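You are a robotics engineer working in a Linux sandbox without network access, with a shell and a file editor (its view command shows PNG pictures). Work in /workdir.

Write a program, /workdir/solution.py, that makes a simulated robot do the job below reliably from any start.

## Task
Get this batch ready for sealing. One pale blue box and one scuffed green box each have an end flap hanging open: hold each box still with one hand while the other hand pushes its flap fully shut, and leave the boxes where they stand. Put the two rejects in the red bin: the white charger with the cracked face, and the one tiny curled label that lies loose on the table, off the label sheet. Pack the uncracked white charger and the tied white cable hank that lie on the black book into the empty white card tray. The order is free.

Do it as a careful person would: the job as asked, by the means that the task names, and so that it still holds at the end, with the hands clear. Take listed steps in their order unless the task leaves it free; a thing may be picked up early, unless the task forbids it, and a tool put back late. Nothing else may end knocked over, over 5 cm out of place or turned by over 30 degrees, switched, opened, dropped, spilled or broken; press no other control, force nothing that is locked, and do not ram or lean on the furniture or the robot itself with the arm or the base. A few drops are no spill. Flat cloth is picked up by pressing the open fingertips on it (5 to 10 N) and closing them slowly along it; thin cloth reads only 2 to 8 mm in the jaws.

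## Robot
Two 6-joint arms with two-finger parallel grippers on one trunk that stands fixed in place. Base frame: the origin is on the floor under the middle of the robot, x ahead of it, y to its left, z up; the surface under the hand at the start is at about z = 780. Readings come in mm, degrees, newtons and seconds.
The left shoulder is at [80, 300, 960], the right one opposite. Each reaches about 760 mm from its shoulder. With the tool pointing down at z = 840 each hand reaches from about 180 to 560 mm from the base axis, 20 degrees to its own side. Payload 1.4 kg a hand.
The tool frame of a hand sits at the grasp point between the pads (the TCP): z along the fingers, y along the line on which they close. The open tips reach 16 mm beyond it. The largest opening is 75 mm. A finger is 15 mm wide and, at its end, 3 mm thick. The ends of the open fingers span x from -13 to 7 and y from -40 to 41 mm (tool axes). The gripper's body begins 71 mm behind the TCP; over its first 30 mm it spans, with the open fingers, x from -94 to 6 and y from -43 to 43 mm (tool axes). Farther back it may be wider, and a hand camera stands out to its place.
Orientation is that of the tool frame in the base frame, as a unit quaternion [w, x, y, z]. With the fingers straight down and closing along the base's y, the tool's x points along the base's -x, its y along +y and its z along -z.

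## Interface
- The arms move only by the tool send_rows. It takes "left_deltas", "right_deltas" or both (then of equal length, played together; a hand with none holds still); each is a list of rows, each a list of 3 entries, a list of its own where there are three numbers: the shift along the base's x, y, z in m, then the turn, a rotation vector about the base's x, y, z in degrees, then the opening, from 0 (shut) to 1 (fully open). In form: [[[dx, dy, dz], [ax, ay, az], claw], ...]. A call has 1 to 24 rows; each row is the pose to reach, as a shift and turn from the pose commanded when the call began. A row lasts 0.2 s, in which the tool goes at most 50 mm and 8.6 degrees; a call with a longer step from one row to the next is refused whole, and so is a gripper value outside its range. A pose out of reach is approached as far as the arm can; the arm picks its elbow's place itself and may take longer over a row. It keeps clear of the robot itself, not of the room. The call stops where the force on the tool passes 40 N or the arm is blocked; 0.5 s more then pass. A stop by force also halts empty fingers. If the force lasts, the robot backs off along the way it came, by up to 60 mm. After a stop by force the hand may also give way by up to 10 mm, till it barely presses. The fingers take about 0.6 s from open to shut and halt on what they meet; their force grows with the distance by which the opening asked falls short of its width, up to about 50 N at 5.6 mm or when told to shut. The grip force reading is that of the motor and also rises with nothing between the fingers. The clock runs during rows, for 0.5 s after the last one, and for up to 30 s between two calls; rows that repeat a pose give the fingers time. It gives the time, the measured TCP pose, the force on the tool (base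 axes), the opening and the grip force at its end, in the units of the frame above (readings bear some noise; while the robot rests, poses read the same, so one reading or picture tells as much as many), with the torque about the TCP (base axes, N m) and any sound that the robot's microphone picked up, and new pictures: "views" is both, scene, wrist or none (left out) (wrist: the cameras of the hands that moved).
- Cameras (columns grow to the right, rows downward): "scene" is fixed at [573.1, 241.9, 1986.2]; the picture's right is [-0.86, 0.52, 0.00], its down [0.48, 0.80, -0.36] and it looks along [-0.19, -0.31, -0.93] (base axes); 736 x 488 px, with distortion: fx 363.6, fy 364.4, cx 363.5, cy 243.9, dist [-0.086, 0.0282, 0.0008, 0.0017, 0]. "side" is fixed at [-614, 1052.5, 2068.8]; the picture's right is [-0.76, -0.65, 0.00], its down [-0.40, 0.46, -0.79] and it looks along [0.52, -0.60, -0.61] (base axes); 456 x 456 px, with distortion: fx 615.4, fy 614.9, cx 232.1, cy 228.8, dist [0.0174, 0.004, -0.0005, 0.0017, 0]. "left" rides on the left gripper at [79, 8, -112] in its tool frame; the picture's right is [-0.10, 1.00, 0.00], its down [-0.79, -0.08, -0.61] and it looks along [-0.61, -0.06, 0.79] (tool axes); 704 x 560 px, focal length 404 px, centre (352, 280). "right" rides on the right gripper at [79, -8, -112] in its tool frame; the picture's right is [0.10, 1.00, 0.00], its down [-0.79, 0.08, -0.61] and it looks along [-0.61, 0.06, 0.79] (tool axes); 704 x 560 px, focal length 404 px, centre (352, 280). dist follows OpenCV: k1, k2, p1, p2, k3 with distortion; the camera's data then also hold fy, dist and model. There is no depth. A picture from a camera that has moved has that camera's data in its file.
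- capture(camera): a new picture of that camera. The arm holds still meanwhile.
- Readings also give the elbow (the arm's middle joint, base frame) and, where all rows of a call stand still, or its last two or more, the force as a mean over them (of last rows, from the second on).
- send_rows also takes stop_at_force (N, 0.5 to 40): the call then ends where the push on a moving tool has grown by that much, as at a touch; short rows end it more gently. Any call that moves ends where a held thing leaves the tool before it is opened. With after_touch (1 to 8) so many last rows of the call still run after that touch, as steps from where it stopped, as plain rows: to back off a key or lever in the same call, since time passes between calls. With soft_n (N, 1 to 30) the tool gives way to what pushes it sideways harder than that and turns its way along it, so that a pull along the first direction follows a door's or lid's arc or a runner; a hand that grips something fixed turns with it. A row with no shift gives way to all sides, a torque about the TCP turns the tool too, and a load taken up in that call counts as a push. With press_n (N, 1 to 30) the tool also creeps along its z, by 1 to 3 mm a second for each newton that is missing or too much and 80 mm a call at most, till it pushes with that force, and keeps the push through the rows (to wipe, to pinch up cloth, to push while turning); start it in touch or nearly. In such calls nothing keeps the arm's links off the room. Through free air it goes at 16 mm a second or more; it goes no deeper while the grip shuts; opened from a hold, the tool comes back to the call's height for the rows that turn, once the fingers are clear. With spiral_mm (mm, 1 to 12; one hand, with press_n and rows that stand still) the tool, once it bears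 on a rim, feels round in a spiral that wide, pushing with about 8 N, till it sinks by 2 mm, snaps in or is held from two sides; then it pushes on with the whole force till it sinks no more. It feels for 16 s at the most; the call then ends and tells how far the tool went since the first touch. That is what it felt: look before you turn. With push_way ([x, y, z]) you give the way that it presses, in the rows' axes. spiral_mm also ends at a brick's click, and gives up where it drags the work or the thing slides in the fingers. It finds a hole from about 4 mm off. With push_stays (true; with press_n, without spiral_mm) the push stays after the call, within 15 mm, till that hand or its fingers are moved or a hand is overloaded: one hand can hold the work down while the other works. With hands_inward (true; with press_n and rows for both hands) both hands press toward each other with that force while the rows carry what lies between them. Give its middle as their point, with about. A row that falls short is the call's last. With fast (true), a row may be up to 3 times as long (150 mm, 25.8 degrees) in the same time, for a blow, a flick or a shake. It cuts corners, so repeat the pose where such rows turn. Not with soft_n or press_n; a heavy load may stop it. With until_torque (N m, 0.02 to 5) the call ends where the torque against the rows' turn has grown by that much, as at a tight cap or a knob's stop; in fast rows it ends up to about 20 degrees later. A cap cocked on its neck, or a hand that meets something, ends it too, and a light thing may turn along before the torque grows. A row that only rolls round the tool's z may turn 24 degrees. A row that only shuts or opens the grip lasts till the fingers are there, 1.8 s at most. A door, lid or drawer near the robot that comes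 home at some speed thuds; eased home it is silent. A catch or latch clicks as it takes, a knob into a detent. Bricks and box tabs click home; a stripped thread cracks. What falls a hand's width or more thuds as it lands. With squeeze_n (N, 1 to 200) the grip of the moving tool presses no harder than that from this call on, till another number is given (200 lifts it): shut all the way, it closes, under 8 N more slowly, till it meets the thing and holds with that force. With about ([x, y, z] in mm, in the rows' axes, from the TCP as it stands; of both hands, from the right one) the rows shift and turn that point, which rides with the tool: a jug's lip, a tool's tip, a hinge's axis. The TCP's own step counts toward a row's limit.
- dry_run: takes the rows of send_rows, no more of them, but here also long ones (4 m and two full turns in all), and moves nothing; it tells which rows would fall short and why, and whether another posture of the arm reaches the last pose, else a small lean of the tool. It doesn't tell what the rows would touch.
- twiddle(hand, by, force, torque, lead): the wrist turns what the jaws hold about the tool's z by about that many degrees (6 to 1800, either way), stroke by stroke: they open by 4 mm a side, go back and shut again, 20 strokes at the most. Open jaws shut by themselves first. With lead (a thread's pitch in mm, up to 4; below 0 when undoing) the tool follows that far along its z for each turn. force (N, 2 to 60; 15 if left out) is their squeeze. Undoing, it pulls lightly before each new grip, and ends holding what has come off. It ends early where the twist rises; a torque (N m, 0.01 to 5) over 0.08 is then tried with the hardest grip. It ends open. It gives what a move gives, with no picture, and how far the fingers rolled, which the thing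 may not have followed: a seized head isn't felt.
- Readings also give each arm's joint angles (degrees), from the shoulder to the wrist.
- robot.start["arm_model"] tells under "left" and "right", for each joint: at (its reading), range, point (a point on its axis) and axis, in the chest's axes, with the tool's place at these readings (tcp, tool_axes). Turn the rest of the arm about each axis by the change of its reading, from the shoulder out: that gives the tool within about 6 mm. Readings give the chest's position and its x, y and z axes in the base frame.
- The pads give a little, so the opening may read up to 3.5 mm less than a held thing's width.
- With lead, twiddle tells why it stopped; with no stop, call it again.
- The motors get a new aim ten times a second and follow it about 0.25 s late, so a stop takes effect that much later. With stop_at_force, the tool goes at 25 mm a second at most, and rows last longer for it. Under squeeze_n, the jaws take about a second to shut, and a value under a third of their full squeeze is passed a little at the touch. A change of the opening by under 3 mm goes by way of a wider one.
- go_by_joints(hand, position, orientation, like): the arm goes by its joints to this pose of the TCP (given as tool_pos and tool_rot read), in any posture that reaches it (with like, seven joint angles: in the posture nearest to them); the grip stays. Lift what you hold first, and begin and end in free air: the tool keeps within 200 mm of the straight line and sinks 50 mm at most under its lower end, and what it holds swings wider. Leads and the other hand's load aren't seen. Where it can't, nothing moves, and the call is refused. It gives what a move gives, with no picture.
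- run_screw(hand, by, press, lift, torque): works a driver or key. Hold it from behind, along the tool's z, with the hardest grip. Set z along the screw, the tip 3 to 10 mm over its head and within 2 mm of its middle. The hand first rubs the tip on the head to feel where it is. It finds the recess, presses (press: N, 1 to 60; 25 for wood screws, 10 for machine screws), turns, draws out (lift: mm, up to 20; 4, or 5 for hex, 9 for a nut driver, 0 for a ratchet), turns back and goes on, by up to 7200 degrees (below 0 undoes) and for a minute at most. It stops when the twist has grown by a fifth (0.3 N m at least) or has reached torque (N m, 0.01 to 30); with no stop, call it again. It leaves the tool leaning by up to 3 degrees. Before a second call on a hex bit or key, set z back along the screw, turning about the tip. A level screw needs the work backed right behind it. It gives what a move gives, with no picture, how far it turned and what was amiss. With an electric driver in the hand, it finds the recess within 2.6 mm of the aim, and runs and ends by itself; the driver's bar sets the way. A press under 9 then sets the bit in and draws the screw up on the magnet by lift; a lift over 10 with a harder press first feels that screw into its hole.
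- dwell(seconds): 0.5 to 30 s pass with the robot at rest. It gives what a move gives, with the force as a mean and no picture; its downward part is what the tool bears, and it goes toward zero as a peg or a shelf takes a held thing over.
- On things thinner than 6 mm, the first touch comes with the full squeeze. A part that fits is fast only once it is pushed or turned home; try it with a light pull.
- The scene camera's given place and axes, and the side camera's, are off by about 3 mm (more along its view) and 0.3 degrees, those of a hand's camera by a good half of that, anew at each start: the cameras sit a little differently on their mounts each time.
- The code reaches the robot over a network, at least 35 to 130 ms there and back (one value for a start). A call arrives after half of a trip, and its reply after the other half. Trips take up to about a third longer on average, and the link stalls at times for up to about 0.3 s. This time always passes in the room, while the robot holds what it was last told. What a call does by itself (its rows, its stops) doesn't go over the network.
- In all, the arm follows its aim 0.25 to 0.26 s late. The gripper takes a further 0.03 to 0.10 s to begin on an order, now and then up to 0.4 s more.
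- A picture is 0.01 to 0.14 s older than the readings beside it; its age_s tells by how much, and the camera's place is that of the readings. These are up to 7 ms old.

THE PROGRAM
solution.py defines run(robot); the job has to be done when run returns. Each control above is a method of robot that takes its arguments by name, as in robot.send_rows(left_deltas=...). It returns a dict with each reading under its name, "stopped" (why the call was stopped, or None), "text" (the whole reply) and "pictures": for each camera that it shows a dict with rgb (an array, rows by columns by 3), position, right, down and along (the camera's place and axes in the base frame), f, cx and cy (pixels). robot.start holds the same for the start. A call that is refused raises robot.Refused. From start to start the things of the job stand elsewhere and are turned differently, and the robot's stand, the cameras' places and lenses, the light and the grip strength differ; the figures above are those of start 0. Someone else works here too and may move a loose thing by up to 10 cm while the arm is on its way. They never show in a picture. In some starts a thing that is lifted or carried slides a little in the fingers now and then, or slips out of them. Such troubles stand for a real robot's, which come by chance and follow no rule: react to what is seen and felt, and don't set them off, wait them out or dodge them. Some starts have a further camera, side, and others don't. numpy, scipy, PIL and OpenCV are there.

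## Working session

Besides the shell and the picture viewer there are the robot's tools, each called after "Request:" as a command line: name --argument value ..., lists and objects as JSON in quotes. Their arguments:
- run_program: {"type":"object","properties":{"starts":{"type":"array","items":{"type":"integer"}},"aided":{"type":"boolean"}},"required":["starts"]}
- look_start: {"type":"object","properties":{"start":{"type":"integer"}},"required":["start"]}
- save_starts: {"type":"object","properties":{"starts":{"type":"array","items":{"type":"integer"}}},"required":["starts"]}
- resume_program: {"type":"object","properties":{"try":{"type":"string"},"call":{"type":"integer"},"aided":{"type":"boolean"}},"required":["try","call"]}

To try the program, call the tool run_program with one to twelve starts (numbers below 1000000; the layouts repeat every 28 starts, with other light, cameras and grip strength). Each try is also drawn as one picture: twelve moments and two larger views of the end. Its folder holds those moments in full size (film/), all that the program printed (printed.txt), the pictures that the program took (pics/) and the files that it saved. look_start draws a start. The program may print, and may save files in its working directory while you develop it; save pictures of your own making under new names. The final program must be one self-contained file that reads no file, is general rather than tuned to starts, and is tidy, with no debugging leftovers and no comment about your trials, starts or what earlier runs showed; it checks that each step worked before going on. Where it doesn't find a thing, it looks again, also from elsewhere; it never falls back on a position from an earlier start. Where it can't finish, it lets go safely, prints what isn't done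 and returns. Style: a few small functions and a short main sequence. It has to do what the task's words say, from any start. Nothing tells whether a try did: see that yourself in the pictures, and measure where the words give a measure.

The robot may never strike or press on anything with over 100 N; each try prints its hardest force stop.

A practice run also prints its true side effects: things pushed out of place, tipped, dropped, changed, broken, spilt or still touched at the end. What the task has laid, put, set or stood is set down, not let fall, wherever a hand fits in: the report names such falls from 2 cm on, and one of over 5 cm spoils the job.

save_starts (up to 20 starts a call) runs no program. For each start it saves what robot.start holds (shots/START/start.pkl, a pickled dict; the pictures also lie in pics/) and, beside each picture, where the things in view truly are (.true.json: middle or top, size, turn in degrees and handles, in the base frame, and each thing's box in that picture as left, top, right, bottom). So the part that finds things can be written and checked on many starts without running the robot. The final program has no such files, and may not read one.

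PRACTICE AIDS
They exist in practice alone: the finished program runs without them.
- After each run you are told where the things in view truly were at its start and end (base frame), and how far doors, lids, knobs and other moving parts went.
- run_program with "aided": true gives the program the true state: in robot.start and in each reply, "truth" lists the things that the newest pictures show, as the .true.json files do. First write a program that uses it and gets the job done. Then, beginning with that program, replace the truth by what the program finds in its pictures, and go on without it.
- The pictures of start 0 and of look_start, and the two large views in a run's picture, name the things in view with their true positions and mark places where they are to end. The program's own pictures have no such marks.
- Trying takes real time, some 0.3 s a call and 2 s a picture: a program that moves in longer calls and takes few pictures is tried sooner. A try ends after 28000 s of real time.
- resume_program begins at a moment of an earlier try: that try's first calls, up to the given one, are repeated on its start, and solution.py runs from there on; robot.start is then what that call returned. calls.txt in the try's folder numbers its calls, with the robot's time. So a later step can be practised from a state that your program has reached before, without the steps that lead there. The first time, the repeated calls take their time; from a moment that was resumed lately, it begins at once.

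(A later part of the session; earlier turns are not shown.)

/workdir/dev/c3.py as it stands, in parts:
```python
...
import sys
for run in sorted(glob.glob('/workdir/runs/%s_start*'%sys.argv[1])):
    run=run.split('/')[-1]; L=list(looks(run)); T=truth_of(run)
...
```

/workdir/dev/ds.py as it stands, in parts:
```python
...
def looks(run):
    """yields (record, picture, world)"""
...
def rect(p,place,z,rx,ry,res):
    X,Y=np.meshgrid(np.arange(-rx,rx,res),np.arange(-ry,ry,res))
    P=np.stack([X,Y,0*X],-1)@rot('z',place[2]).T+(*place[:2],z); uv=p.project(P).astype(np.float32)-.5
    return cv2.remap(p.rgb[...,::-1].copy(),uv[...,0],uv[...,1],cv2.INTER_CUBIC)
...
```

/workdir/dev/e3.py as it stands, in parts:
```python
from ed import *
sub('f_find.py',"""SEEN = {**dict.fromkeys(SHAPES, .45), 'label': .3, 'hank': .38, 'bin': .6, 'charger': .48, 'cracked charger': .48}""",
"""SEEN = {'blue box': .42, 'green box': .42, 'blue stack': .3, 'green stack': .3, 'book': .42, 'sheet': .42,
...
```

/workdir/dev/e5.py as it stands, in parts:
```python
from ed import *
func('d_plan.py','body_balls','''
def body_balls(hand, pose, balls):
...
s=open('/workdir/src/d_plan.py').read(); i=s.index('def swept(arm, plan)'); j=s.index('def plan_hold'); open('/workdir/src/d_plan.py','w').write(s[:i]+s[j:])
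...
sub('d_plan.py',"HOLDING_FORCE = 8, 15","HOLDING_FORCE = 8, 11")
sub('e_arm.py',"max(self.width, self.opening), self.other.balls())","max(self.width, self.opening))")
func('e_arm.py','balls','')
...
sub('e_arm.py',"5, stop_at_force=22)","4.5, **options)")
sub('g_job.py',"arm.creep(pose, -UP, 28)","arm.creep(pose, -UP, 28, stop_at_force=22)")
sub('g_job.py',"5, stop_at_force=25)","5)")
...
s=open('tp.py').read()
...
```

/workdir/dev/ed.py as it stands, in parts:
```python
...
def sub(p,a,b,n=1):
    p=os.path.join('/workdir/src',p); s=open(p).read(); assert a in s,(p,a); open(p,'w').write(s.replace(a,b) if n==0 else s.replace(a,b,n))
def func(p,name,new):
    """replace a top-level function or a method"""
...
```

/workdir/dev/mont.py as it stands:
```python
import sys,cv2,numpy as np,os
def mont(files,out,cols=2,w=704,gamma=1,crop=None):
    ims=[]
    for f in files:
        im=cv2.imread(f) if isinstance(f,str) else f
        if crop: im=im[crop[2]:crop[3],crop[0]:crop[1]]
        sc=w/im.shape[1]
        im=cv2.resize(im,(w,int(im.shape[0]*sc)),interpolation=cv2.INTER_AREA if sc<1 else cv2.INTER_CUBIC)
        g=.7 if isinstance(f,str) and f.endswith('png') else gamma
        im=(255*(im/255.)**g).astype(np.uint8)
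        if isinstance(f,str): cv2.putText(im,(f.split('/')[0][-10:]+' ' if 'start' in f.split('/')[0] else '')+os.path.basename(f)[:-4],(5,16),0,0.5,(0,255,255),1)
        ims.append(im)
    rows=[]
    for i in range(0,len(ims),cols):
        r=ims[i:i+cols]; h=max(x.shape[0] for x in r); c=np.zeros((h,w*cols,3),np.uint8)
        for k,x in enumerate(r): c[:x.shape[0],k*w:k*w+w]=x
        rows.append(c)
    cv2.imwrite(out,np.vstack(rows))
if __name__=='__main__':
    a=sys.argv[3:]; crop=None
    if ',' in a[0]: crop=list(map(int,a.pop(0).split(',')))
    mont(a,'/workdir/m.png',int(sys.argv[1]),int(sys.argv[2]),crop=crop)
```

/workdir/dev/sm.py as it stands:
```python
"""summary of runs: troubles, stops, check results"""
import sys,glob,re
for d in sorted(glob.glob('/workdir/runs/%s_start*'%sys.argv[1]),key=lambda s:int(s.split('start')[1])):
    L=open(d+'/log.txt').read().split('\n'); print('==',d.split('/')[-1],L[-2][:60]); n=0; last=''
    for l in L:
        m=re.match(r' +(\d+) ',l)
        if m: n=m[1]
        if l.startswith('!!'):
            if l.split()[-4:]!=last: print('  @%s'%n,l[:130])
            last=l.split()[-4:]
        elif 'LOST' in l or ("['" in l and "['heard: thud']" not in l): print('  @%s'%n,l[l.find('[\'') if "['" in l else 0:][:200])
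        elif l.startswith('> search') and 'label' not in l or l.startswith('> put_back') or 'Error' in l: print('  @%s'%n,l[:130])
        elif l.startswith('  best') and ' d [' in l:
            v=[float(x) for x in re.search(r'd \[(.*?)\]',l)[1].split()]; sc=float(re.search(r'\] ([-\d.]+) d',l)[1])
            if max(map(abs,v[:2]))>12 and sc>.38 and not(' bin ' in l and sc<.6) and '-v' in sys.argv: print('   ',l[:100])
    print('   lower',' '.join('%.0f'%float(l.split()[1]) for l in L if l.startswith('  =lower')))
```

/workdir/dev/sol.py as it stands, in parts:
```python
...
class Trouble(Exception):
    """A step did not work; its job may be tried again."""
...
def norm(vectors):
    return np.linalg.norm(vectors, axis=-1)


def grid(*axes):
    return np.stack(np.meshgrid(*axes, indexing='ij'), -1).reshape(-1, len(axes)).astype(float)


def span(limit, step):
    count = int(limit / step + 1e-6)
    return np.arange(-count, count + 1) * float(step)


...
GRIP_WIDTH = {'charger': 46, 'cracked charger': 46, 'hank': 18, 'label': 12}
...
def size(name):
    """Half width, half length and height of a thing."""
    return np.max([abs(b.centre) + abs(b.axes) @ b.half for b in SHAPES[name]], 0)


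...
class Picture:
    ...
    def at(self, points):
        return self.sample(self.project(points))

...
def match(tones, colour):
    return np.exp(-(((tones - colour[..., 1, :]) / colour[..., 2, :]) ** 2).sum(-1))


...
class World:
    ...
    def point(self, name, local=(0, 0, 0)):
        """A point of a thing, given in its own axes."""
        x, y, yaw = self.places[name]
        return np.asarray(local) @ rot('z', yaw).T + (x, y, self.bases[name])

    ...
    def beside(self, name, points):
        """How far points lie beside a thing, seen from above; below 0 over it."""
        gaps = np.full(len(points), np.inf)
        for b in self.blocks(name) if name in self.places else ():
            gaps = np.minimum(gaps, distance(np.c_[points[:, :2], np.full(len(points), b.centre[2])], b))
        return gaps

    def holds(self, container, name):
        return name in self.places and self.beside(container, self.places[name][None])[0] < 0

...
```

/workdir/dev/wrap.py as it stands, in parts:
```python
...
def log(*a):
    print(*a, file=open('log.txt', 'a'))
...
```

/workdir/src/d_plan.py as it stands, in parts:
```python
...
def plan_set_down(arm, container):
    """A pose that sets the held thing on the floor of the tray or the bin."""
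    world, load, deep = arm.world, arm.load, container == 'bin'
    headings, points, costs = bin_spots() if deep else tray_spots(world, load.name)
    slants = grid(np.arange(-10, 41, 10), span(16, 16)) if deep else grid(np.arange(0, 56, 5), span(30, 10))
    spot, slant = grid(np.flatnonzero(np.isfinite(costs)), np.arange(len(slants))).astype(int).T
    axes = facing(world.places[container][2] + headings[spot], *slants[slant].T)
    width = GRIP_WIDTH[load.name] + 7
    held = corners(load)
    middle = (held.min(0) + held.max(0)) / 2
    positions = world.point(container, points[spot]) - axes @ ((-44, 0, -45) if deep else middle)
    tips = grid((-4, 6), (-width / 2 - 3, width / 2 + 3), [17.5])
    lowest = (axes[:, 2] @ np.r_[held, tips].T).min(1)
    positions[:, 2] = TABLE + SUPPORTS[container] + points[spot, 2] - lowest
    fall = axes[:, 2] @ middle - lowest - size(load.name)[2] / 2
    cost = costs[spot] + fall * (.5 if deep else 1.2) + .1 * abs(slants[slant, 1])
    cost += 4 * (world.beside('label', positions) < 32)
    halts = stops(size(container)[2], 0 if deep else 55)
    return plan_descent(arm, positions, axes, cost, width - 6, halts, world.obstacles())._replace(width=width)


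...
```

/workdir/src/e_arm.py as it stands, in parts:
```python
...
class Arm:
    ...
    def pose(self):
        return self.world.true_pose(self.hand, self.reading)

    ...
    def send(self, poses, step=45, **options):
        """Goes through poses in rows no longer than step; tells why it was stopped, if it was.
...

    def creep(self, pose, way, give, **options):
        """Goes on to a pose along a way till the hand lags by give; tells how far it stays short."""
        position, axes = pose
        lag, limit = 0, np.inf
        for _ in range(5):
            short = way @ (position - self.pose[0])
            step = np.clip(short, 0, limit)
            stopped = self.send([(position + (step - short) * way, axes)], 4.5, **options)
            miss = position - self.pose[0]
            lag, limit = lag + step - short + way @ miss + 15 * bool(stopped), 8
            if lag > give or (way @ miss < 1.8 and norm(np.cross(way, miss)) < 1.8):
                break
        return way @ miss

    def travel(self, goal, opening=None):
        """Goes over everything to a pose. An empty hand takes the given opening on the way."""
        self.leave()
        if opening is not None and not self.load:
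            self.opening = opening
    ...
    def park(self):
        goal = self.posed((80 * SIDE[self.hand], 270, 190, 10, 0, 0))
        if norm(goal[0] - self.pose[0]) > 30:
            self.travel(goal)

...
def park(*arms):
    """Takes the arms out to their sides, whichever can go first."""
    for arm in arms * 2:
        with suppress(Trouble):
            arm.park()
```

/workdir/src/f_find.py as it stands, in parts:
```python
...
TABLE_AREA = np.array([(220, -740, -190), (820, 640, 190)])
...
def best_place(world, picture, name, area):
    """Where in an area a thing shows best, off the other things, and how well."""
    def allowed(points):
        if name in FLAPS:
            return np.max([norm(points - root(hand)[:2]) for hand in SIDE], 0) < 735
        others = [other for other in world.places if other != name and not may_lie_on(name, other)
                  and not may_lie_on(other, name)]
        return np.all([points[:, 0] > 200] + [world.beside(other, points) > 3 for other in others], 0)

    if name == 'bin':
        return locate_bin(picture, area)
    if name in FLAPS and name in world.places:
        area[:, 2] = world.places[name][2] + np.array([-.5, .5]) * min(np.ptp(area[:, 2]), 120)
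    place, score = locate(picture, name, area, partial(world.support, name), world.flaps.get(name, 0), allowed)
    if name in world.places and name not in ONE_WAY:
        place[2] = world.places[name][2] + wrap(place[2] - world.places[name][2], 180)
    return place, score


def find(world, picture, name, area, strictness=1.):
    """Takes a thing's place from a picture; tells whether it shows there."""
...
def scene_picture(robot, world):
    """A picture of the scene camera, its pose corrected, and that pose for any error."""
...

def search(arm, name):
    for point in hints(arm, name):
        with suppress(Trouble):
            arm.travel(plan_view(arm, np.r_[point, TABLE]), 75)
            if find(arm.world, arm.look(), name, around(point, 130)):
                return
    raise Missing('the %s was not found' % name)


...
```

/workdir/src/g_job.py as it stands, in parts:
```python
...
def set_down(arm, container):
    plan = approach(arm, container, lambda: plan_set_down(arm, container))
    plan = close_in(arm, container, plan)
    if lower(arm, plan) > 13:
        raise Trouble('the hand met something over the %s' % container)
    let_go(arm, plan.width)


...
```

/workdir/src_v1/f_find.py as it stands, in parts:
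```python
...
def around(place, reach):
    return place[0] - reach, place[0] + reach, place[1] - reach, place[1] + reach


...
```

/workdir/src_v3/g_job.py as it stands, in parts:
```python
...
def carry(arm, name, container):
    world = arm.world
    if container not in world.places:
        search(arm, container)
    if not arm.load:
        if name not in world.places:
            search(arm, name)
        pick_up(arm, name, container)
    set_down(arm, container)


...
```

Request:
run_program --starts '[29,34,35,41]'

```text
start 29: the program ran to its end; ended at 504 s after 244 calls; force stops 0; side effects: none; picture: runs/023_start29/film.png
truly, at the start (base frame, mm): unsealed speaker box middle [570.0, -160.0, 811.0], turned -90.0 degrees; flap of the unsealed speaker box middle [479.0, -160.0, 801.0], turned to 51.4 degrees (shut 0.0, open 70.0); scuffed charger box middle [420.0, 10.0, 799.0], turned 0.0 degrees; flap of the scuffed charger box middle [420.0, -78.0, 802.0], turned to 47.6 degrees (shut 0.0, open 70.0); cracked wall charger middle [597.0, -421.0, 793.0], turned -81.0 degrees; reject bin top [548.0, -615.0, 784.0], turned 123.0 degrees; curled stray label middle [480.0, -300.0, 780.0], turned -90.0 degrees; wall charger middle [533.0, 371.0, 806.0], turned -149.0 degrees; card tray inside top [570.0, 138.0, 782.0], turned 3.0 degrees; tied cable hank middle [590.0, 284.0, 801.0], turned -67.0 degrees; curled stray label end middle [474.0, -300.0, 784.0], turned to -64.0 degrees (shut 0.0, open 90.0); tally book middle [550.0, 320.0, 786.0], turned 0.0 degrees; rear flap of the scuffed charger box middle [420.0, 84.0, 796.0], turned to 0.0 degrees (shut 0.0, open 70.0); card tray middle [570.0, 138.0, 793.0], turned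 3.0 degrees; flap of the sealed charger box marked b middle [698.0, -269.0, 799.0], turned to 0.0 degrees (shut 0.0, open 70.0); seal end of the sealed speaker box marked f middle [711.0, -382.0, 903.0], turned to 90.0 degrees (shut 0.0, open 90.0)
truly, at the end (base frame, mm): unsealed speaker box middle [572.0, -159.0, 811.0], turned -90.0 degrees; flap of the unsealed speaker box middle [507.0, -159.0, 812.0], turned to -0.0 degrees (shut 0.0, open 70.0); scuffed charger box middle [420.0, 10.0, 799.0], turned 0.0 degrees; flap of the scuffed charger box middle [420.0, -63.0, 796.0], turned to 0.0 degrees (shut 0.0, open 70.0); cracked wall charger middle [534.0, -600.0, 797.0], turned -156.0 degrees; reject bin top [548.0, -613.0, 784.0], turned 123.0 degrees; wall charger middle [557.0, 162.0, 797.0], turned -84.0 degrees; card tray inside top [570.0, 139.0, 782.0], turned 4.0 degrees; tied cable hank middle [577.0, 110.0, 791.0], turned -90.0 degrees
truly, parts that move: flap of the unsealed speaker box turns from 0 (shut) to 70 (open) degrees: 51.4 at the start, -0 to 51.6 on the way, -0 at the end; flap of the scuffed charger box turns from 0 (shut) to 70 (open) degrees: 47.6 at the start, -0 to 47.9 on the way, 0 at the end; curled stray label end turns from 0 (shut) to 90 (open) degrees: -64 at the start, -75.8 to -62.9 on the way, -75.8 at the end; rear flap of the scuffed charger box turns from 0 (shut) to 70 (open) degrees: 0 at the start, 0 to 0 on the way, 0 at the end; flap of the sealed charger box marked b turns from 0 (shut) to 70 (open) degrees: 0 at the start, 0 to 0 on the way, 0 at the end; seal end of the sealed speaker box marked f turns from 0 (shut) to 90 (open) degrees: 90 at the start, 90 to 90 on the way, 90 at the end; flap of the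 loosely sealed speaker box turns from 0 (shut) to 70 (open) degrees: -0 at the start, -0 to -0 on the way, -0 at the end; end of the label in the first column of the first  turns from 0 (shut) to 90 (open) degrees: -0 at the start, -0 to -0 on the way, -0 at the end

start 34: the program ran to its end; ended at 516 s after 236 calls; force stops 0; side effects: none; picture: runs/023_start34/film.png
truly, at the start (base frame, mm): unsealed speaker box middle [520.0, -210.0, 811.0], turned -90.0 degrees; flap of the unsealed speaker box middle [429.0, -210.0, 801.0], turned to 51.4 degrees (shut 0.0, open 70.0); scuffed charger box middle [370.0, -40.0, 799.0], turned 0.0 degrees; flap of the scuffed charger box middle [370.0, -128.0, 802.0], turned to 47.6 degrees (shut 0.0, open 70.0); cracked wall charger middle [566.0, -425.0, 793.0], turned 71.0 degrees; reject bin top [493.0, -651.0, 784.0], turned 144.0 degrees; curled stray label middle [430.0, -350.0, 780.0], turned -90.0 degrees; wall charger middle [506.0, 311.0, 806.0], turned -82.0 degrees; card tray inside top [540.0, -40.0, 782.0], turned -112.0 degrees; tied cable hank middle [508.0, 219.0, 801.0], turned -169.0 degrees; tally book middle [500.0, 270.0, 786.0], turned 0.0 degrees; pocket speaker middle [526.0, -210.0, 805.0], turned -90.0 degrees; flap of the sealed charger box marked c middle [652.0, -321.0, 832.0], turned to 0.0 degrees (shut 0.0, open 70.0); flap of the sealed charger box marked b middle [648.0, -319.0, 799.0], turned to 0.0 degrees (shut 0.0, open 70.0); rear flap of the scuffed charger box middle [370.0, 34.0, 796.0], turned to 0.0 degrees (shut 0.0, open 70.0); flap of the sealed speaker box marked f middle [658.0, -431.0, 874.0], turned to -0.0 degrees (shut 0.0, open 70.0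)
truly, at the end (base frame, mm): unsealed speaker box middle [521.0, -210.0, 811.0], turned -90.0 degrees; flap of the unsealed speaker box middle [455.0, -210.0, 812.0], turned to -0.0 degrees (shut 0.0, open 70.0); scuffed charger box middle [370.0, -40.0, 799.0], turned 0.0 degrees; flap of the scuffed charger box middle [370.0, -114.0, 796.0], turned to 0.0 degrees (shut 0.0, open 70.0); cracked wall charger middle [524.0, -658.0, 797.0], turned -19.0 degrees; reject bin top [493.0, -651.0, 784.0], turned 144.0 degrees; wall charger middle [541.0, -18.0, 797.0], turned -108.0 degrees; card tray inside top [540.0, -43.0, 782.0], turned -112.0 degrees; tied cable hank middle [524.0, -65.0, 791.0], turned -124.0 degrees; reject bin middle [493.0, -651.0, 842.0], turned 144.0 degrees
truly, parts that move: flap of the unsealed speaker box turns from 0 (shut) to 70 (open) degrees: 51.4 at the start, -0 to 51.5 on the way, -0 at the end; flap of the scuffed charger box turns from 0 (shut) to 70 (open) degrees: 47.6 at the start, -0 to 47.8 on the way, 0 at the end; flap of the sealed charger box marked c turns from 0 (shut) to 70 (open) degrees: 0 at the start, 0 to 0 on the way, 0 at the end; flap of the sealed charger box marked b turns from 0 (shut) to 70 (open) degrees: 0 at the start, 0 to 0 on the way, 0 at the end; rear flap of the scuffed charger box turns from 0 (shut) to 70 (open) degrees: 0 at the start, 0 to 0 on the way, 0 at the end; flap of the sealed speaker box marked f turns from 0 (shut) to 70 (open) degrees: -0 at the start, -0 to -0 on the way, -0 at the end; seal end of the sealed speaker box marked f turns from 0 (shut) to 90 (open) degrees: 90 at the start, 90 to 90 on the way, 90 at the end; end of the label in the first column of the first  turns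 from 0 (shut) to 90 (open) degrees: -0 at the start, -0 to -0 on the way, -0 at the end

start 35: the program ran to its end; ended at 516 s after 248 calls; force stops 0; side effects: none; picture: runs/023_start35/film.png
truly, at the start (base frame, mm): unsealed speaker box middle [520.0, -160.0, 811.0], turned -90.0 degrees; flap of the unsealed speaker box middle [429.0, -160.0, 801.0], turned to 51.4 degrees (shut 0.0, open 70.0); scuffed charger box middle [370.0, 10.0, 799.0], turned 0.0 degrees; flap of the scuffed charger box middle [370.0, -78.0, 802.0], turned to 47.6 degrees (shut 0.0, open 70.0); cracked wall charger middle [521.0, -322.0, 793.0], turned -5.0 degrees; reject bin top [452.0, -576.0, 784.0], turned 146.0 degrees; curled stray label middle [430.0, -300.0, 780.0], turned -90.0 degrees; wall charger middle [486.0, 349.0, 806.0], turned 170.0 degrees; card tray inside top [577.0, 113.0, 782.0], turned -94.0 degrees; tied cable hank middle [518.0, 254.0, 801.0], turned -89.0 degrees; tally book middle [500.0, 320.0, 786.0], turned 0.0 degrees; pocket speaker middle [526.0, -160.0, 805.0], turned -90.0 degrees; rear flap of the scuffed charger box middle [370.0, 84.0, 796.0], turned to 0.0 degrees (shut 0.0, open 70.0); flap of the sealed charger box marked c middle [652.0, -271.0, 832.0], turned to 0.0 degrees (shut 0.0, open 70.0); seal label middle [646.0, -269.0, 811.0], turned 97.0 degrees; seal label middle [648.0, -258.0, 820.0], turned -83.0 degrees
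truly, at the end (base frame, mm): unsealed speaker box middle [521.0, -160.0, 811.0], turned -90.0 degrees; flap of the unsealed speaker box middle [455.0, -160.0, 812.0], turned to -0.0 degrees (shut 0.0, open 70.0); scuffed charger box middle [370.0, 10.0, 799.0], turned 0.0 degrees; flap of the scuffed charger box middle [370.0, -64.0, 796.0], turned to 0.0 degrees (shut 0.0, open 70.0); cracked wall charger middle [476.0, -535.0, 797.0], turned 146.0 degrees; reject bin top [452.0, -576.0, 784.0], turned 146.0 degrees; wall charger middle [588.0, 131.0, 797.0], turned 88.0 degrees; card tray inside top [577.0, 111.0, 782.0], turned -94.0 degrees; tied cable hank middle [576.0, 87.0, 791.0], turned -96.0 degrees; reject bin middle [452.0, -576.0, 842.0], turned 146.0 degrees
truly, parts that move: flap of the unsealed speaker box turns from 0 (shut) to 70 (open) degrees: 51.4 at the start, -0 to 51.6 on the way, -0 at the end; flap of the scuffed charger box turns from 0 (shut) to 70 (open) degrees: 47.6 at the start, -0 to 48.1 on the way, 0 at the end; rear flap of the scuffed charger box turns from 0 (shut) to 70 (open) degrees: 0 at the start, 0 to 0 on the way, 0 at the end; flap of the sealed charger box marked c turns from 0 (shut) to 70 (open) degrees: 0 at the start, 0 to 0 on the way, 0 at the end; seal end of the sealed charger box marked b turns from 0 (shut) to 90 (open) degrees: 90.3 at the start, 90.3 to 90.3 on the way, 90.3 at the end; seal end of the sealed speaker box marked f turns from 0 (shut) to 90 (open) degrees: 90 at the start, 90 to 90 on the way, 90 at the end; end of the label in the first column of the first  turns from 0 (shut) to 90 (open) degrees: -0 at the start, -0 to -0 on the way, -0 at the end; end of the label in the first column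 of the second turns from 0 (shut) to 90 (open) degrees: 0 at the start, 0 to 0 on the way, 0 at the end

start 41: the program ran to its end; ended at 536 s after 250 calls; force stops 0; side effects: none; picture: runs/023_start41/film.png
truly, at the start (base frame, mm): unsealed speaker box middle [570.0, -160.0, 811.0], turned -90.0 degrees; flap of the unsealed speaker box middle [479.0, -160.0, 801.0], turned to 51.4 degrees (shut 0.0, open 70.0); scuffed charger box middle [420.0, 10.0, 799.0], turned 0.0 degrees; flap of the scuffed charger box middle [420.0, -78.0, 802.0], turned to 47.6 degrees (shut 0.0, open 70.0); cracked wall charger middle [587.0, -309.0, 793.0], turned 89.0 degrees; reject bin top [585.0, -484.0, 784.0], turned 5.0 degrees; curled stray label middle [480.0, -300.0, 780.0], turned -90.0 degrees; wall charger middle [537.0, 372.0, 806.0], turned 1.0 degrees; card tray inside top [716.0, 165.0, 782.0], turned 88.0 degrees; tied cable hank middle [554.0, 299.0, 801.0], turned -102.0 degrees; curled stray label end middle [474.0, -300.0, 784.0], turned to -64.0 degrees (shut 0.0, open 90.0); tally book middle [550.0, 320.0, 786.0], turned 0.0 degrees; rear flap of the scuffed charger box middle [420.0, 84.0, 796.0], turned to 0.0 degrees (shut 0.0, open 70.0); reject bin middle [585.0, -484.0, 842.0], turned 5.0 degrees; flap of the sealed charger box marked b middle [698.0, -269.0, 799.0], turned to 0.0 degrees (shut 0.0, open 70.0); seal end of the sealed speaker box marked f middle [711.0, -382.0, 903.0], turned to 90.0 degrees (shut 0.0, open 90.0)
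truly, at the end (base frame, mm): unsealed speaker box middle [571.0, -160.0, 811.0], turned -90.0 degrees; flap of the unsealed speaker box middle [506.0, -160.0, 812.0], turned to -0.0 degrees (shut 0.0, open 70.0); scuffed charger box middle [420.0, 11.0, 799.0], turned 0.0 degrees; flap of the scuffed charger box middle [420.0, -63.0, 796.0], turned to 0.0 degrees (shut 0.0, open 70.0); cracked wall charger middle [602.0, -441.0, 797.0], turned 6.0 degrees; reject bin top [583.0, -484.0, 784.0], turned 4.0 degrees; curled stray label middle [606.0, -497.0, 784.0], turned -2.0 degrees; wall charger middle [717.0, 194.0, 797.0], turned -92.0 degrees; card tray inside top [717.0, 165.0, 782.0], turned 88.0 degrees; tied cable hank middle [712.0, 137.0, 791.0], turned -90.0 degrees
truly, parts that move: flap of the unsealed speaker box turns from 0 (shut) to 70 (open) degrees: 51.4 at the start, -0 to 51.5 on the way, -0 at the end; flap of the scuffed charger box turns from 0 (shut) to 70 (open) degrees: 47.6 at the start, -0 to 47.9 on the way, 0 at the end; curled stray label end turns from 0 (shut) to 90 (open) degrees: -64 at the start, -68.7 to -61.3 on the way, -68.7 at the end; rear flap of the scuffed charger box turns from 0 (shut) to 70 (open) degrees: 0 at the start, 0 to 0 on the way, 0 at the end; flap of the sealed charger box marked b turns from 0 (shut) to 70 (open) degrees: 0 at the start, 0 to 0 on the way, 0 at the end; seal end of the sealed speaker box marked f turns from 0 (shut) to 90 (open) degrees: 90 at the start, 90 to 90 on the way, 90 at the end; flap of the loosely sealed speaker box turns from 0 (shut) to 70 (open) degrees: -0 at the start, -0 to -0 on the way, -0 at the end; end of the label in the first column of the first  turns from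 0 (shut) to 90 (open) degrees: -0 at the start, -0 to -0 on the way, -0 at the end
```

```bash
cd /workdir/dev; python3 sm.py 023 -v; for s in 29 34 35 41; do echo $s; cat ../runs/023_start$s/printed.txt | tail -3; grep -h "=lies_there\|=shows_shut\|=in_place False" ../runs/023_start$s/log.txt | tr '\n' ' '; echo; done; sed -n '/> shut_flap blue/,/> shut_flap green/p' ../runs/023_start29/log.txt | grep -v "plan_\(push\|hold\)" | cut -c1-175
```

```text
== 023_start29 END calls 244 clock 504.0 cpu 129
  @171 !! plan_hold left blue box the left hand has no way there
   lower 0 -3 -2 -2 -1 4 2 4
== 023_start34 END calls 236 clock 516.3 cpu 138
      best 146 tray [ 514.3  -21.5 -110.3] 0.40 d [-31.1  13.2   1.4] 0.9s
  @205 !! plan_hold right green box the right hand has no way there
   lower 1 -0 1 -1 1 2 -1 3
== 023_start35 END calls 248 clock 516.2 cpu 146
      best 51 bin [ 441.7 -591.8  146.4] 0.98 d [-10. -14.   1.] 0.2s
      best 53 bin [ 461.9 -561.8  145.2] 0.97 d [10. 16. -1.] 0.2s
  @71 !! pick_up right cracked charger bin the cracked charger is no longer where it was
      best 76 cracked charger [ 540.1 -376.7   -4.5] 0.58 d [ 18.5 -61.7   0.7] 0.7s
      best 98 bin [ 464.4 -557.8  146.1] 0.98 d [14. 22.  0.] 0.2s
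  @216 !! plan_hold right green box the right hand has no way there
   lower -1 -1 -2 1 0 2 -1 2
== 023_start41 END calls 250 clock 535.8 cpu 136
      best 84 bin [ 582.4 -426.4    4.5] 0.93 d [-6. 58.  0.] 0.2s
  @105 !! pick_up left charger tray the charger is no longer where it was
      best 109 charger [ 587.2  362.2 -178.7] 0.62 d [ 52.6 -21.7  -0.2] 0.7s
  @176 !! plan_hold left blue box the left hand has no way there
   lower 1 -1 -1 2 -2 5 1 1
29
  =lies_there True   =lies_there True   =lies_there True   =lies_there True   =shows_shut True   =shows_shut True 
34
  =lies_there False   =lies_there True   =lies_there False   =lies_there True   =lies_there True   =lies_there True   =shows_shut True   =shows_shut True 
35
  =lies_there True   =lies_there True   =lies_there True   =lies_there True   =shows_shut True   =shows_shut True 
41
  =lies_there True   =lies_there True   =lies_there False   =lies_there True   =lies_there True   =shows_shut True   =shows_shut True 
> shut_flap blue box @167
   169 326.2 l 32 [102.8 563.9 980.1] err [ 2.3 -1.1 10.3] 1.4 F [1.5 1.6 0. ] w 24.4  
   170 327.0 l 1 [102.8 563.9 980.1] err [-0.1 -1.3  3.9] 0.6 F [-0.8 -2.2  0.1] w 24.4  
   171 330.8 r 16 [ 107.  -551.4  977.1] err [ 0.8 -0.4  1.6] 0.8 F [ 2.  -0.7 -0.2] w 53.2  
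   173 353.8 l 46 [ 375.5 -138.3  871. ] err [ 0.7 -0.3  2.9] 0.9 F [ 0.8 -0.8  1.4] w 0.0  
  best 174 blue box [ 578.8 -158.5  -90.2] 0.24 d [ 1.7 -2.8  0. ] 0.1s
  best 174 blue box [ 562.  -158.4  -90.5] 0.34 d [-15.1  -2.8  -0.3] 1.5s
  =in_place True
  look 174 left True 0.84/74 jump [1.5 0.9 0.9] 0.5
> hold_down right blue box @174
   176 363.6 r 27 [ 547.5 -178.   932. ] err [-3.2  0.   4.9] 0.5 F [-8.6 -2.  -2.2] w 24.3  
  best 177 blue box [ 577.  -154.4  -89.9] 0.78 d [1.1 1.8 0.4] 0.0s
  best 177 blue box [ 577.2 -154.   -90. ] 0.79 d [1.3 2.2 0.4] 1.4s
  =in_place True
  look 177 right True 1.00/35 jump [-0.2 -0.3  0.1] 0.2
   178 367.5 r 2 [ 548.6 -177.2  865. ] err [1.5 0.6 0. ] 0.4 F [-2.9 -1.1  1.1] w 24.3  
  best 179 blue box [ 577.4 -154.9  -89.9] 0.73 d [ 0.9  0.2 -0.1] 0.0s
  best 179 blue box [ 577.4 -154.9  -89.9] 0.73 d [ 0.9  0.2 -0.1] 1.5s
  =in_place True
  look 179 right True 1.00/35 jump [-0.1  0.1  0.1] 0.2
   180 372.6 r 3 [ 531.3 -188.6  815.2] err [17.2 10.7 39.5] 5.9 F [-0.3  0.8 11. ] w 24.1  
   181 375.4 l 2 [ 431.7 -151.6  801. ] err [-3.2  1.9 -1.6] 0.6 F [-5.   6.5  1.4] H [ 548.5 -177.9  854.8] [-0.6  0.7 12.3] w 0.0  
   182 376.2 l 1 [ 431.7 -151.6  801. ] err [ 0.4 -1.3  0.3] 0.2 F [-2.3  2.8  1.4] H [ 548.5 -177.9  854.8] [ 0.5  0.1 11.5] w 0.0  
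  look 183 left True 0.82/17 jump [ 0.5 -0.6 -1. ] 0.2
> push_home left blue box @183
   184 377.7 l 2 [ 443.3 -151.5  806.6] err [ 0.6  0.2 -2.8] 0.3 F [-3.8  6.7  1.2] H [ 548.3 -177.9  854.8] [-0.6  1.  11.6] w 0.0  
   185 379.1 l 2 [ 454.5 -151.5  816.2] err [-0.1  0.2 -3.7] 0.4 F [-1.4  1.6 -1.2] H [ 548.3 -177.8  854.8] [ 0.   0.2 11.6] w 0.0  
   186 380.6 l 2 [ 469.2 -151.4  823.1] err [ 0.4 -0.7  3.4] 0.4 F [-2.7  3.9 -0.1] H [ 548.4 -177.8  854.8] [-1.5  0.6 11.1] w 0.0  
   187 382.0 l 2 [ 486.2 -151.4  826.8] err [-0.5 -1.5  4.2] 0.3 F [-4.7  5.8  0.6] H [ 548.4 -177.8  854.8] [-0.4 -0.9 11.5] w 0.0  
   188 383.1 l 1 [ 495.  -151.3  827.2] err [-6.4 -1.4 -5.9] 1.7 F [-7.5  7.6  0.5] H [ 548.5 -177.8  854.8] [-0.4 -0.6 11.7] w 0.0  
   189 384.5 l 1 [ 501.  -151.3  827.2] err [-8.6 -1.  -6.4] 2.4 F [-5.3  2.1  1.2] H [ 548.7 -177.7  854.8] [ 0.1 -0.3 12.5] w 0.0  
   190 385.7 l 1 [ 500.4 -151.3  827.2] err [-4.9 -0.8 -5.9] 1.7 F [-7.   4.9  0.8] H [ 549.1 -177.9  855. ] [-0.5  0.2 11.6] w 0.0  
   191 386.6 l 1 [ 501.  -151.3  827.2] err [-3.4 -0.3 -4.9] 1.1 F [-7.5  3.4 -0.1] H [ 549.3 -177.8  855. ] [ 0.3 -0.7 12. ] w 0.0  ['heard: thud']
   192 387.7 l 1 [ 501.  -151.3  827.2] err [-2.9 -0.2 -4.6] 1.0 F [-7.2  3.6 -0.6] H [ 549.5 -177.8  855. ] [-0.2  0.5 11.4] w 0.0  
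   193 388.6 l 1 [ 501.  -151.3  827.2] err [-2.4 -0.3 -4.3] 0.9 F [-7.1  1.7 -1.2] H [ 550.  -177.6  854.9] [-1.2 -0.2 10.4] w 0.0  
   194 389.6 l 1 [ 480.  -151.4  832.2] err [17.4  6.7 -0.3] 3.2 F [-0.1 -0.5 -2.7] H [ 550.2 -177.4  854.9] [-0.2  0.2 10.5] w 0.0  
   195 390.3 l 1 [ 480.  -151.4  832.2] err [14.8  0.2 22.6] 4.4 F [ 6.3 -7.5 -1.5] H [ 550.2 -177.4  854.9] [ 1.6  0.  11.9] w 0.0  
   196 391.3 l 1 [ 480.  -151.4  832.2] err [ 1.9 -1.  10. ] 1.9 F [-0.5  1.8  0.2] H [ 550.2 -177.4  854.9] [-0.6 -0.1 11.5] w 0.0  
   197 392.1 l 1 [ 480.  -151.4  832.2] err [-1.7  1.2  3.9] 0.1 F [-5.   7.5  1.5] H [ 550.2 -177.4  854.8] [-0.5 -0.2 10.9] w 0.0  
   198 395.4 l 1 [ 374.9 -138.9  871. ] err [  1.2  -2.1 -12.2] 1.5 F [ 2.9 -4.  -2.1] H [ 550.2 -177.4  854.8] [-1.1  0.3 11. ] w 0.0  
   199 396.2 l 1 [ 374.9 -138.9  871. ] err [-1.8  0.6 -1.4] 0.2 F [ 2.7 -5.1 -2.6] H [ 550.1 -177.3  854.8] [-0.1 -0.4 12.5] w 0.0  
  look 200 left True 0.86/83 jump [1.  1.3 0.4] 0.4
  =shows_shut True
   201 398.5 r 1 [ 567.5 -165.6  896.6] err [-17.3 -10.4 -39.6] 6.3 F [6.6 0.6 2.2] w 24.3  
   202 401.3 r 2 [ 548.3 -177.2  932. ] err [ -1.5  -0.9 -10.5] 1.4 F [8.8 2.  1.8] w 24.3  
   203 402.0 r 1 [ 548.3 -177.2  932. ] err [-1.2 -0.6  0.3] 0.1 F [12.   0.7  2.5] w 24.3  
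> shut_flap green box @203
```

```bash
cd /workdir/dev; cat > lv.py <<'E'
"""crops of the looks that checked things in their containers: python3 lv.py RUN [name]"""
from ds import *
import sys
rows=[]
for d in sorted(glob.glob('/workdir/runs/%s_start*'%sys.argv[1]),key=lambda s:int(s.split('start')[1])):
    run=d.split('/')[-1]; L=open(d+'/log.txt').read().split('\n'); want={}; n=0
    for l in L:
        m=re.match(r'  look (\d+)',l)
        if m: n=int(m[1])
        if '=lies_there' in l: want[n]=l.split()[-1]
    ims=[]
    for l,g in looks(run):
        if l['n'] in want:
            p,W=g(); name=[k for k in W.places if k in GRIP_WIDTH and any(W.holds(c,k) for c in (('tray',) if l['cam']=='left' else ('bin',)))]
            if not name: continue
            name=name[-1]; r=55 if name!='label' else 40
            a=rect(p,W.places[name],W.bases[name]+size(name)[2]/2,r,r,r/80)[:160,:160]; a=(255*(a/255)**.6).astype(np.uint8)
            xs,ys=(span(max(h+4,20),1) for h in size(name)[:2]); t=p.at(W.point(name,grid(xs,ys,[size(name)[2]/2]))).reshape(len(xs),len(ys),3)
            c=np.sum(norm(t-gaussian_filter(t,(3,3,0)))>.15)
            cv2.putText(a,'%s %d %s %d'%(run.split('start')[1],l['n'],want[l['n']][0],c),(2,12),0,.42,(0,255,255),1); ims.append(a)
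    rows.append(ims)
w=max(map(len,rows)); cv2.imwrite('/workdir/m.png',np.vstack([np.hstack(r+[np.zeros((160,160,3),np.uint8)]*(w-len(r))) for r in rows]))
E
python3 lv.py 023; cp /workdir/m.png /workdir/m2.png; cd ../runs; python3 ../dev/mont.py 4 440 023_start35/v051.jpg 023_start35/v053.jpg 023_start35/v098.jpg 023_start41/v084.jpg
```

```text
(no output)
```

View /workdir/m2.png

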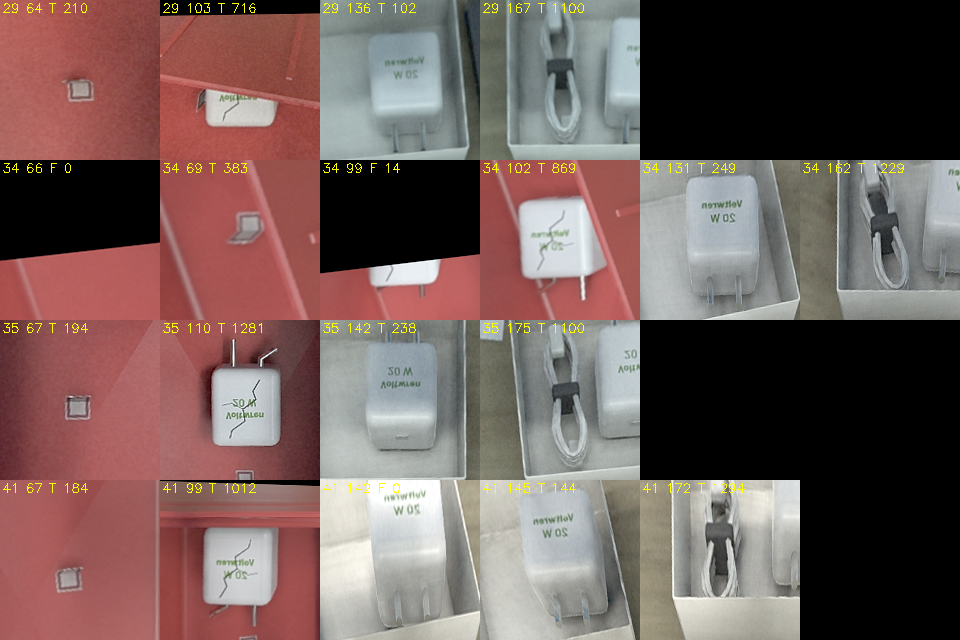

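View /workdir/m.png

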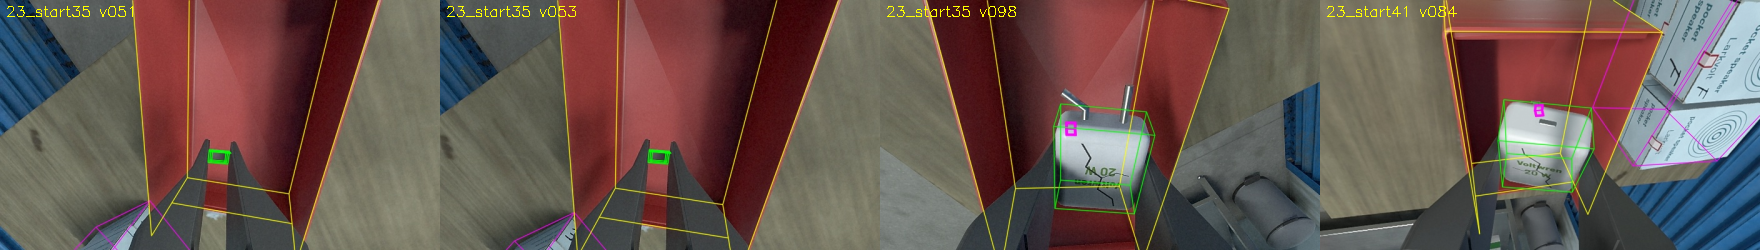

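```bash
cd /workdir/dev; cp -r ../src ../src_v4; cat > e6.py <<'E'
from ed import *
func('e_arm.py','creep','''
    def creep(self, pose, way, give, **options):
        """Goes on to a pose along a way till the hand lags by give; tells how far it stays short.

        Once the hand bears on something, it only pushes straight on.
        """
        lag, limit = 0, np.inf
        for _ in range(5):
            short = way @ (pose[0] - self.pose[0])
            step = np.clip(short, 0, limit)
            position, axes = self.pose if lag > 7 else (pose[0] - short * way, pose[1])
            stopped = self.send([(position + step * way, axes)], 4.5, **options)
            miss = pose[0] - self.pose[0]
            lag, limit = lag + step - short + way @ miss + 15 * bool(stopped), 8
            if lag > give or (way @ miss < 1.8 and (lag > 7 or norm(np.cross(way, miss)) < 1.8)):
                break
        return way @ miss
''')
sub('d_plan.py',"cost += 4 * (world.beside('label', positions) < 32)","cost += .6 * np.maximum(45 - world.beside('label', positions), 0)")
sub('f_find.py',"""def search(arm, name):
""","""def search(arm, name):
    \"\"\"Finds a thing anew. The bin is too large for a hand's camera to show both its ends.\"\"\"
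    if name == 'bin':
        park(arm, arm.other)
        if find(arm.world, scene_picture(arm.robot, arm.world)[0], name, TABLE_AREA):
            return
""")
sub('g_job.py',"""> 13:
        raise Trouble('the hand met""","""> 13:
        search(arm, container)
        raise Trouble('the hand met""")
sub('f_find.py',"        area[:, 2] = world.places[name][2] + np.array([-.5, .5]) * min(np.ptp(area[:, 2]), 120)",
"        area = np.c_[area[:, :2], around(world.places[name], 0, min(np.ptp(area[:, 2]) / 2, 60))[:, 2]]")
E
python3 e6.py; sh mk.sh; sed -i "s/^        if l.startswith('!!'):/        if l.startswith('!! plan_hold') or l.startswith('!! plan_push'): continue\n&/" sm.py; grep -n "def park" -A5 ../src/e_arm.py
```

```text
130:    def park(self):
131-        goal = self.posed((80 * SIDE[self.hand], 270, 190, 10, 0, 0))
132-        if norm(goal[0] - self.pose[0]) > 30:
133-            self.travel(goal)
134-
135-    def capture(self):
--
165:def park(*arms):
166-    """Takes the arms out to their sides, whichever can go first."""
167-    for arm in arms * 2:
168-        with suppress(Trouble):
169-            arm.park()
```

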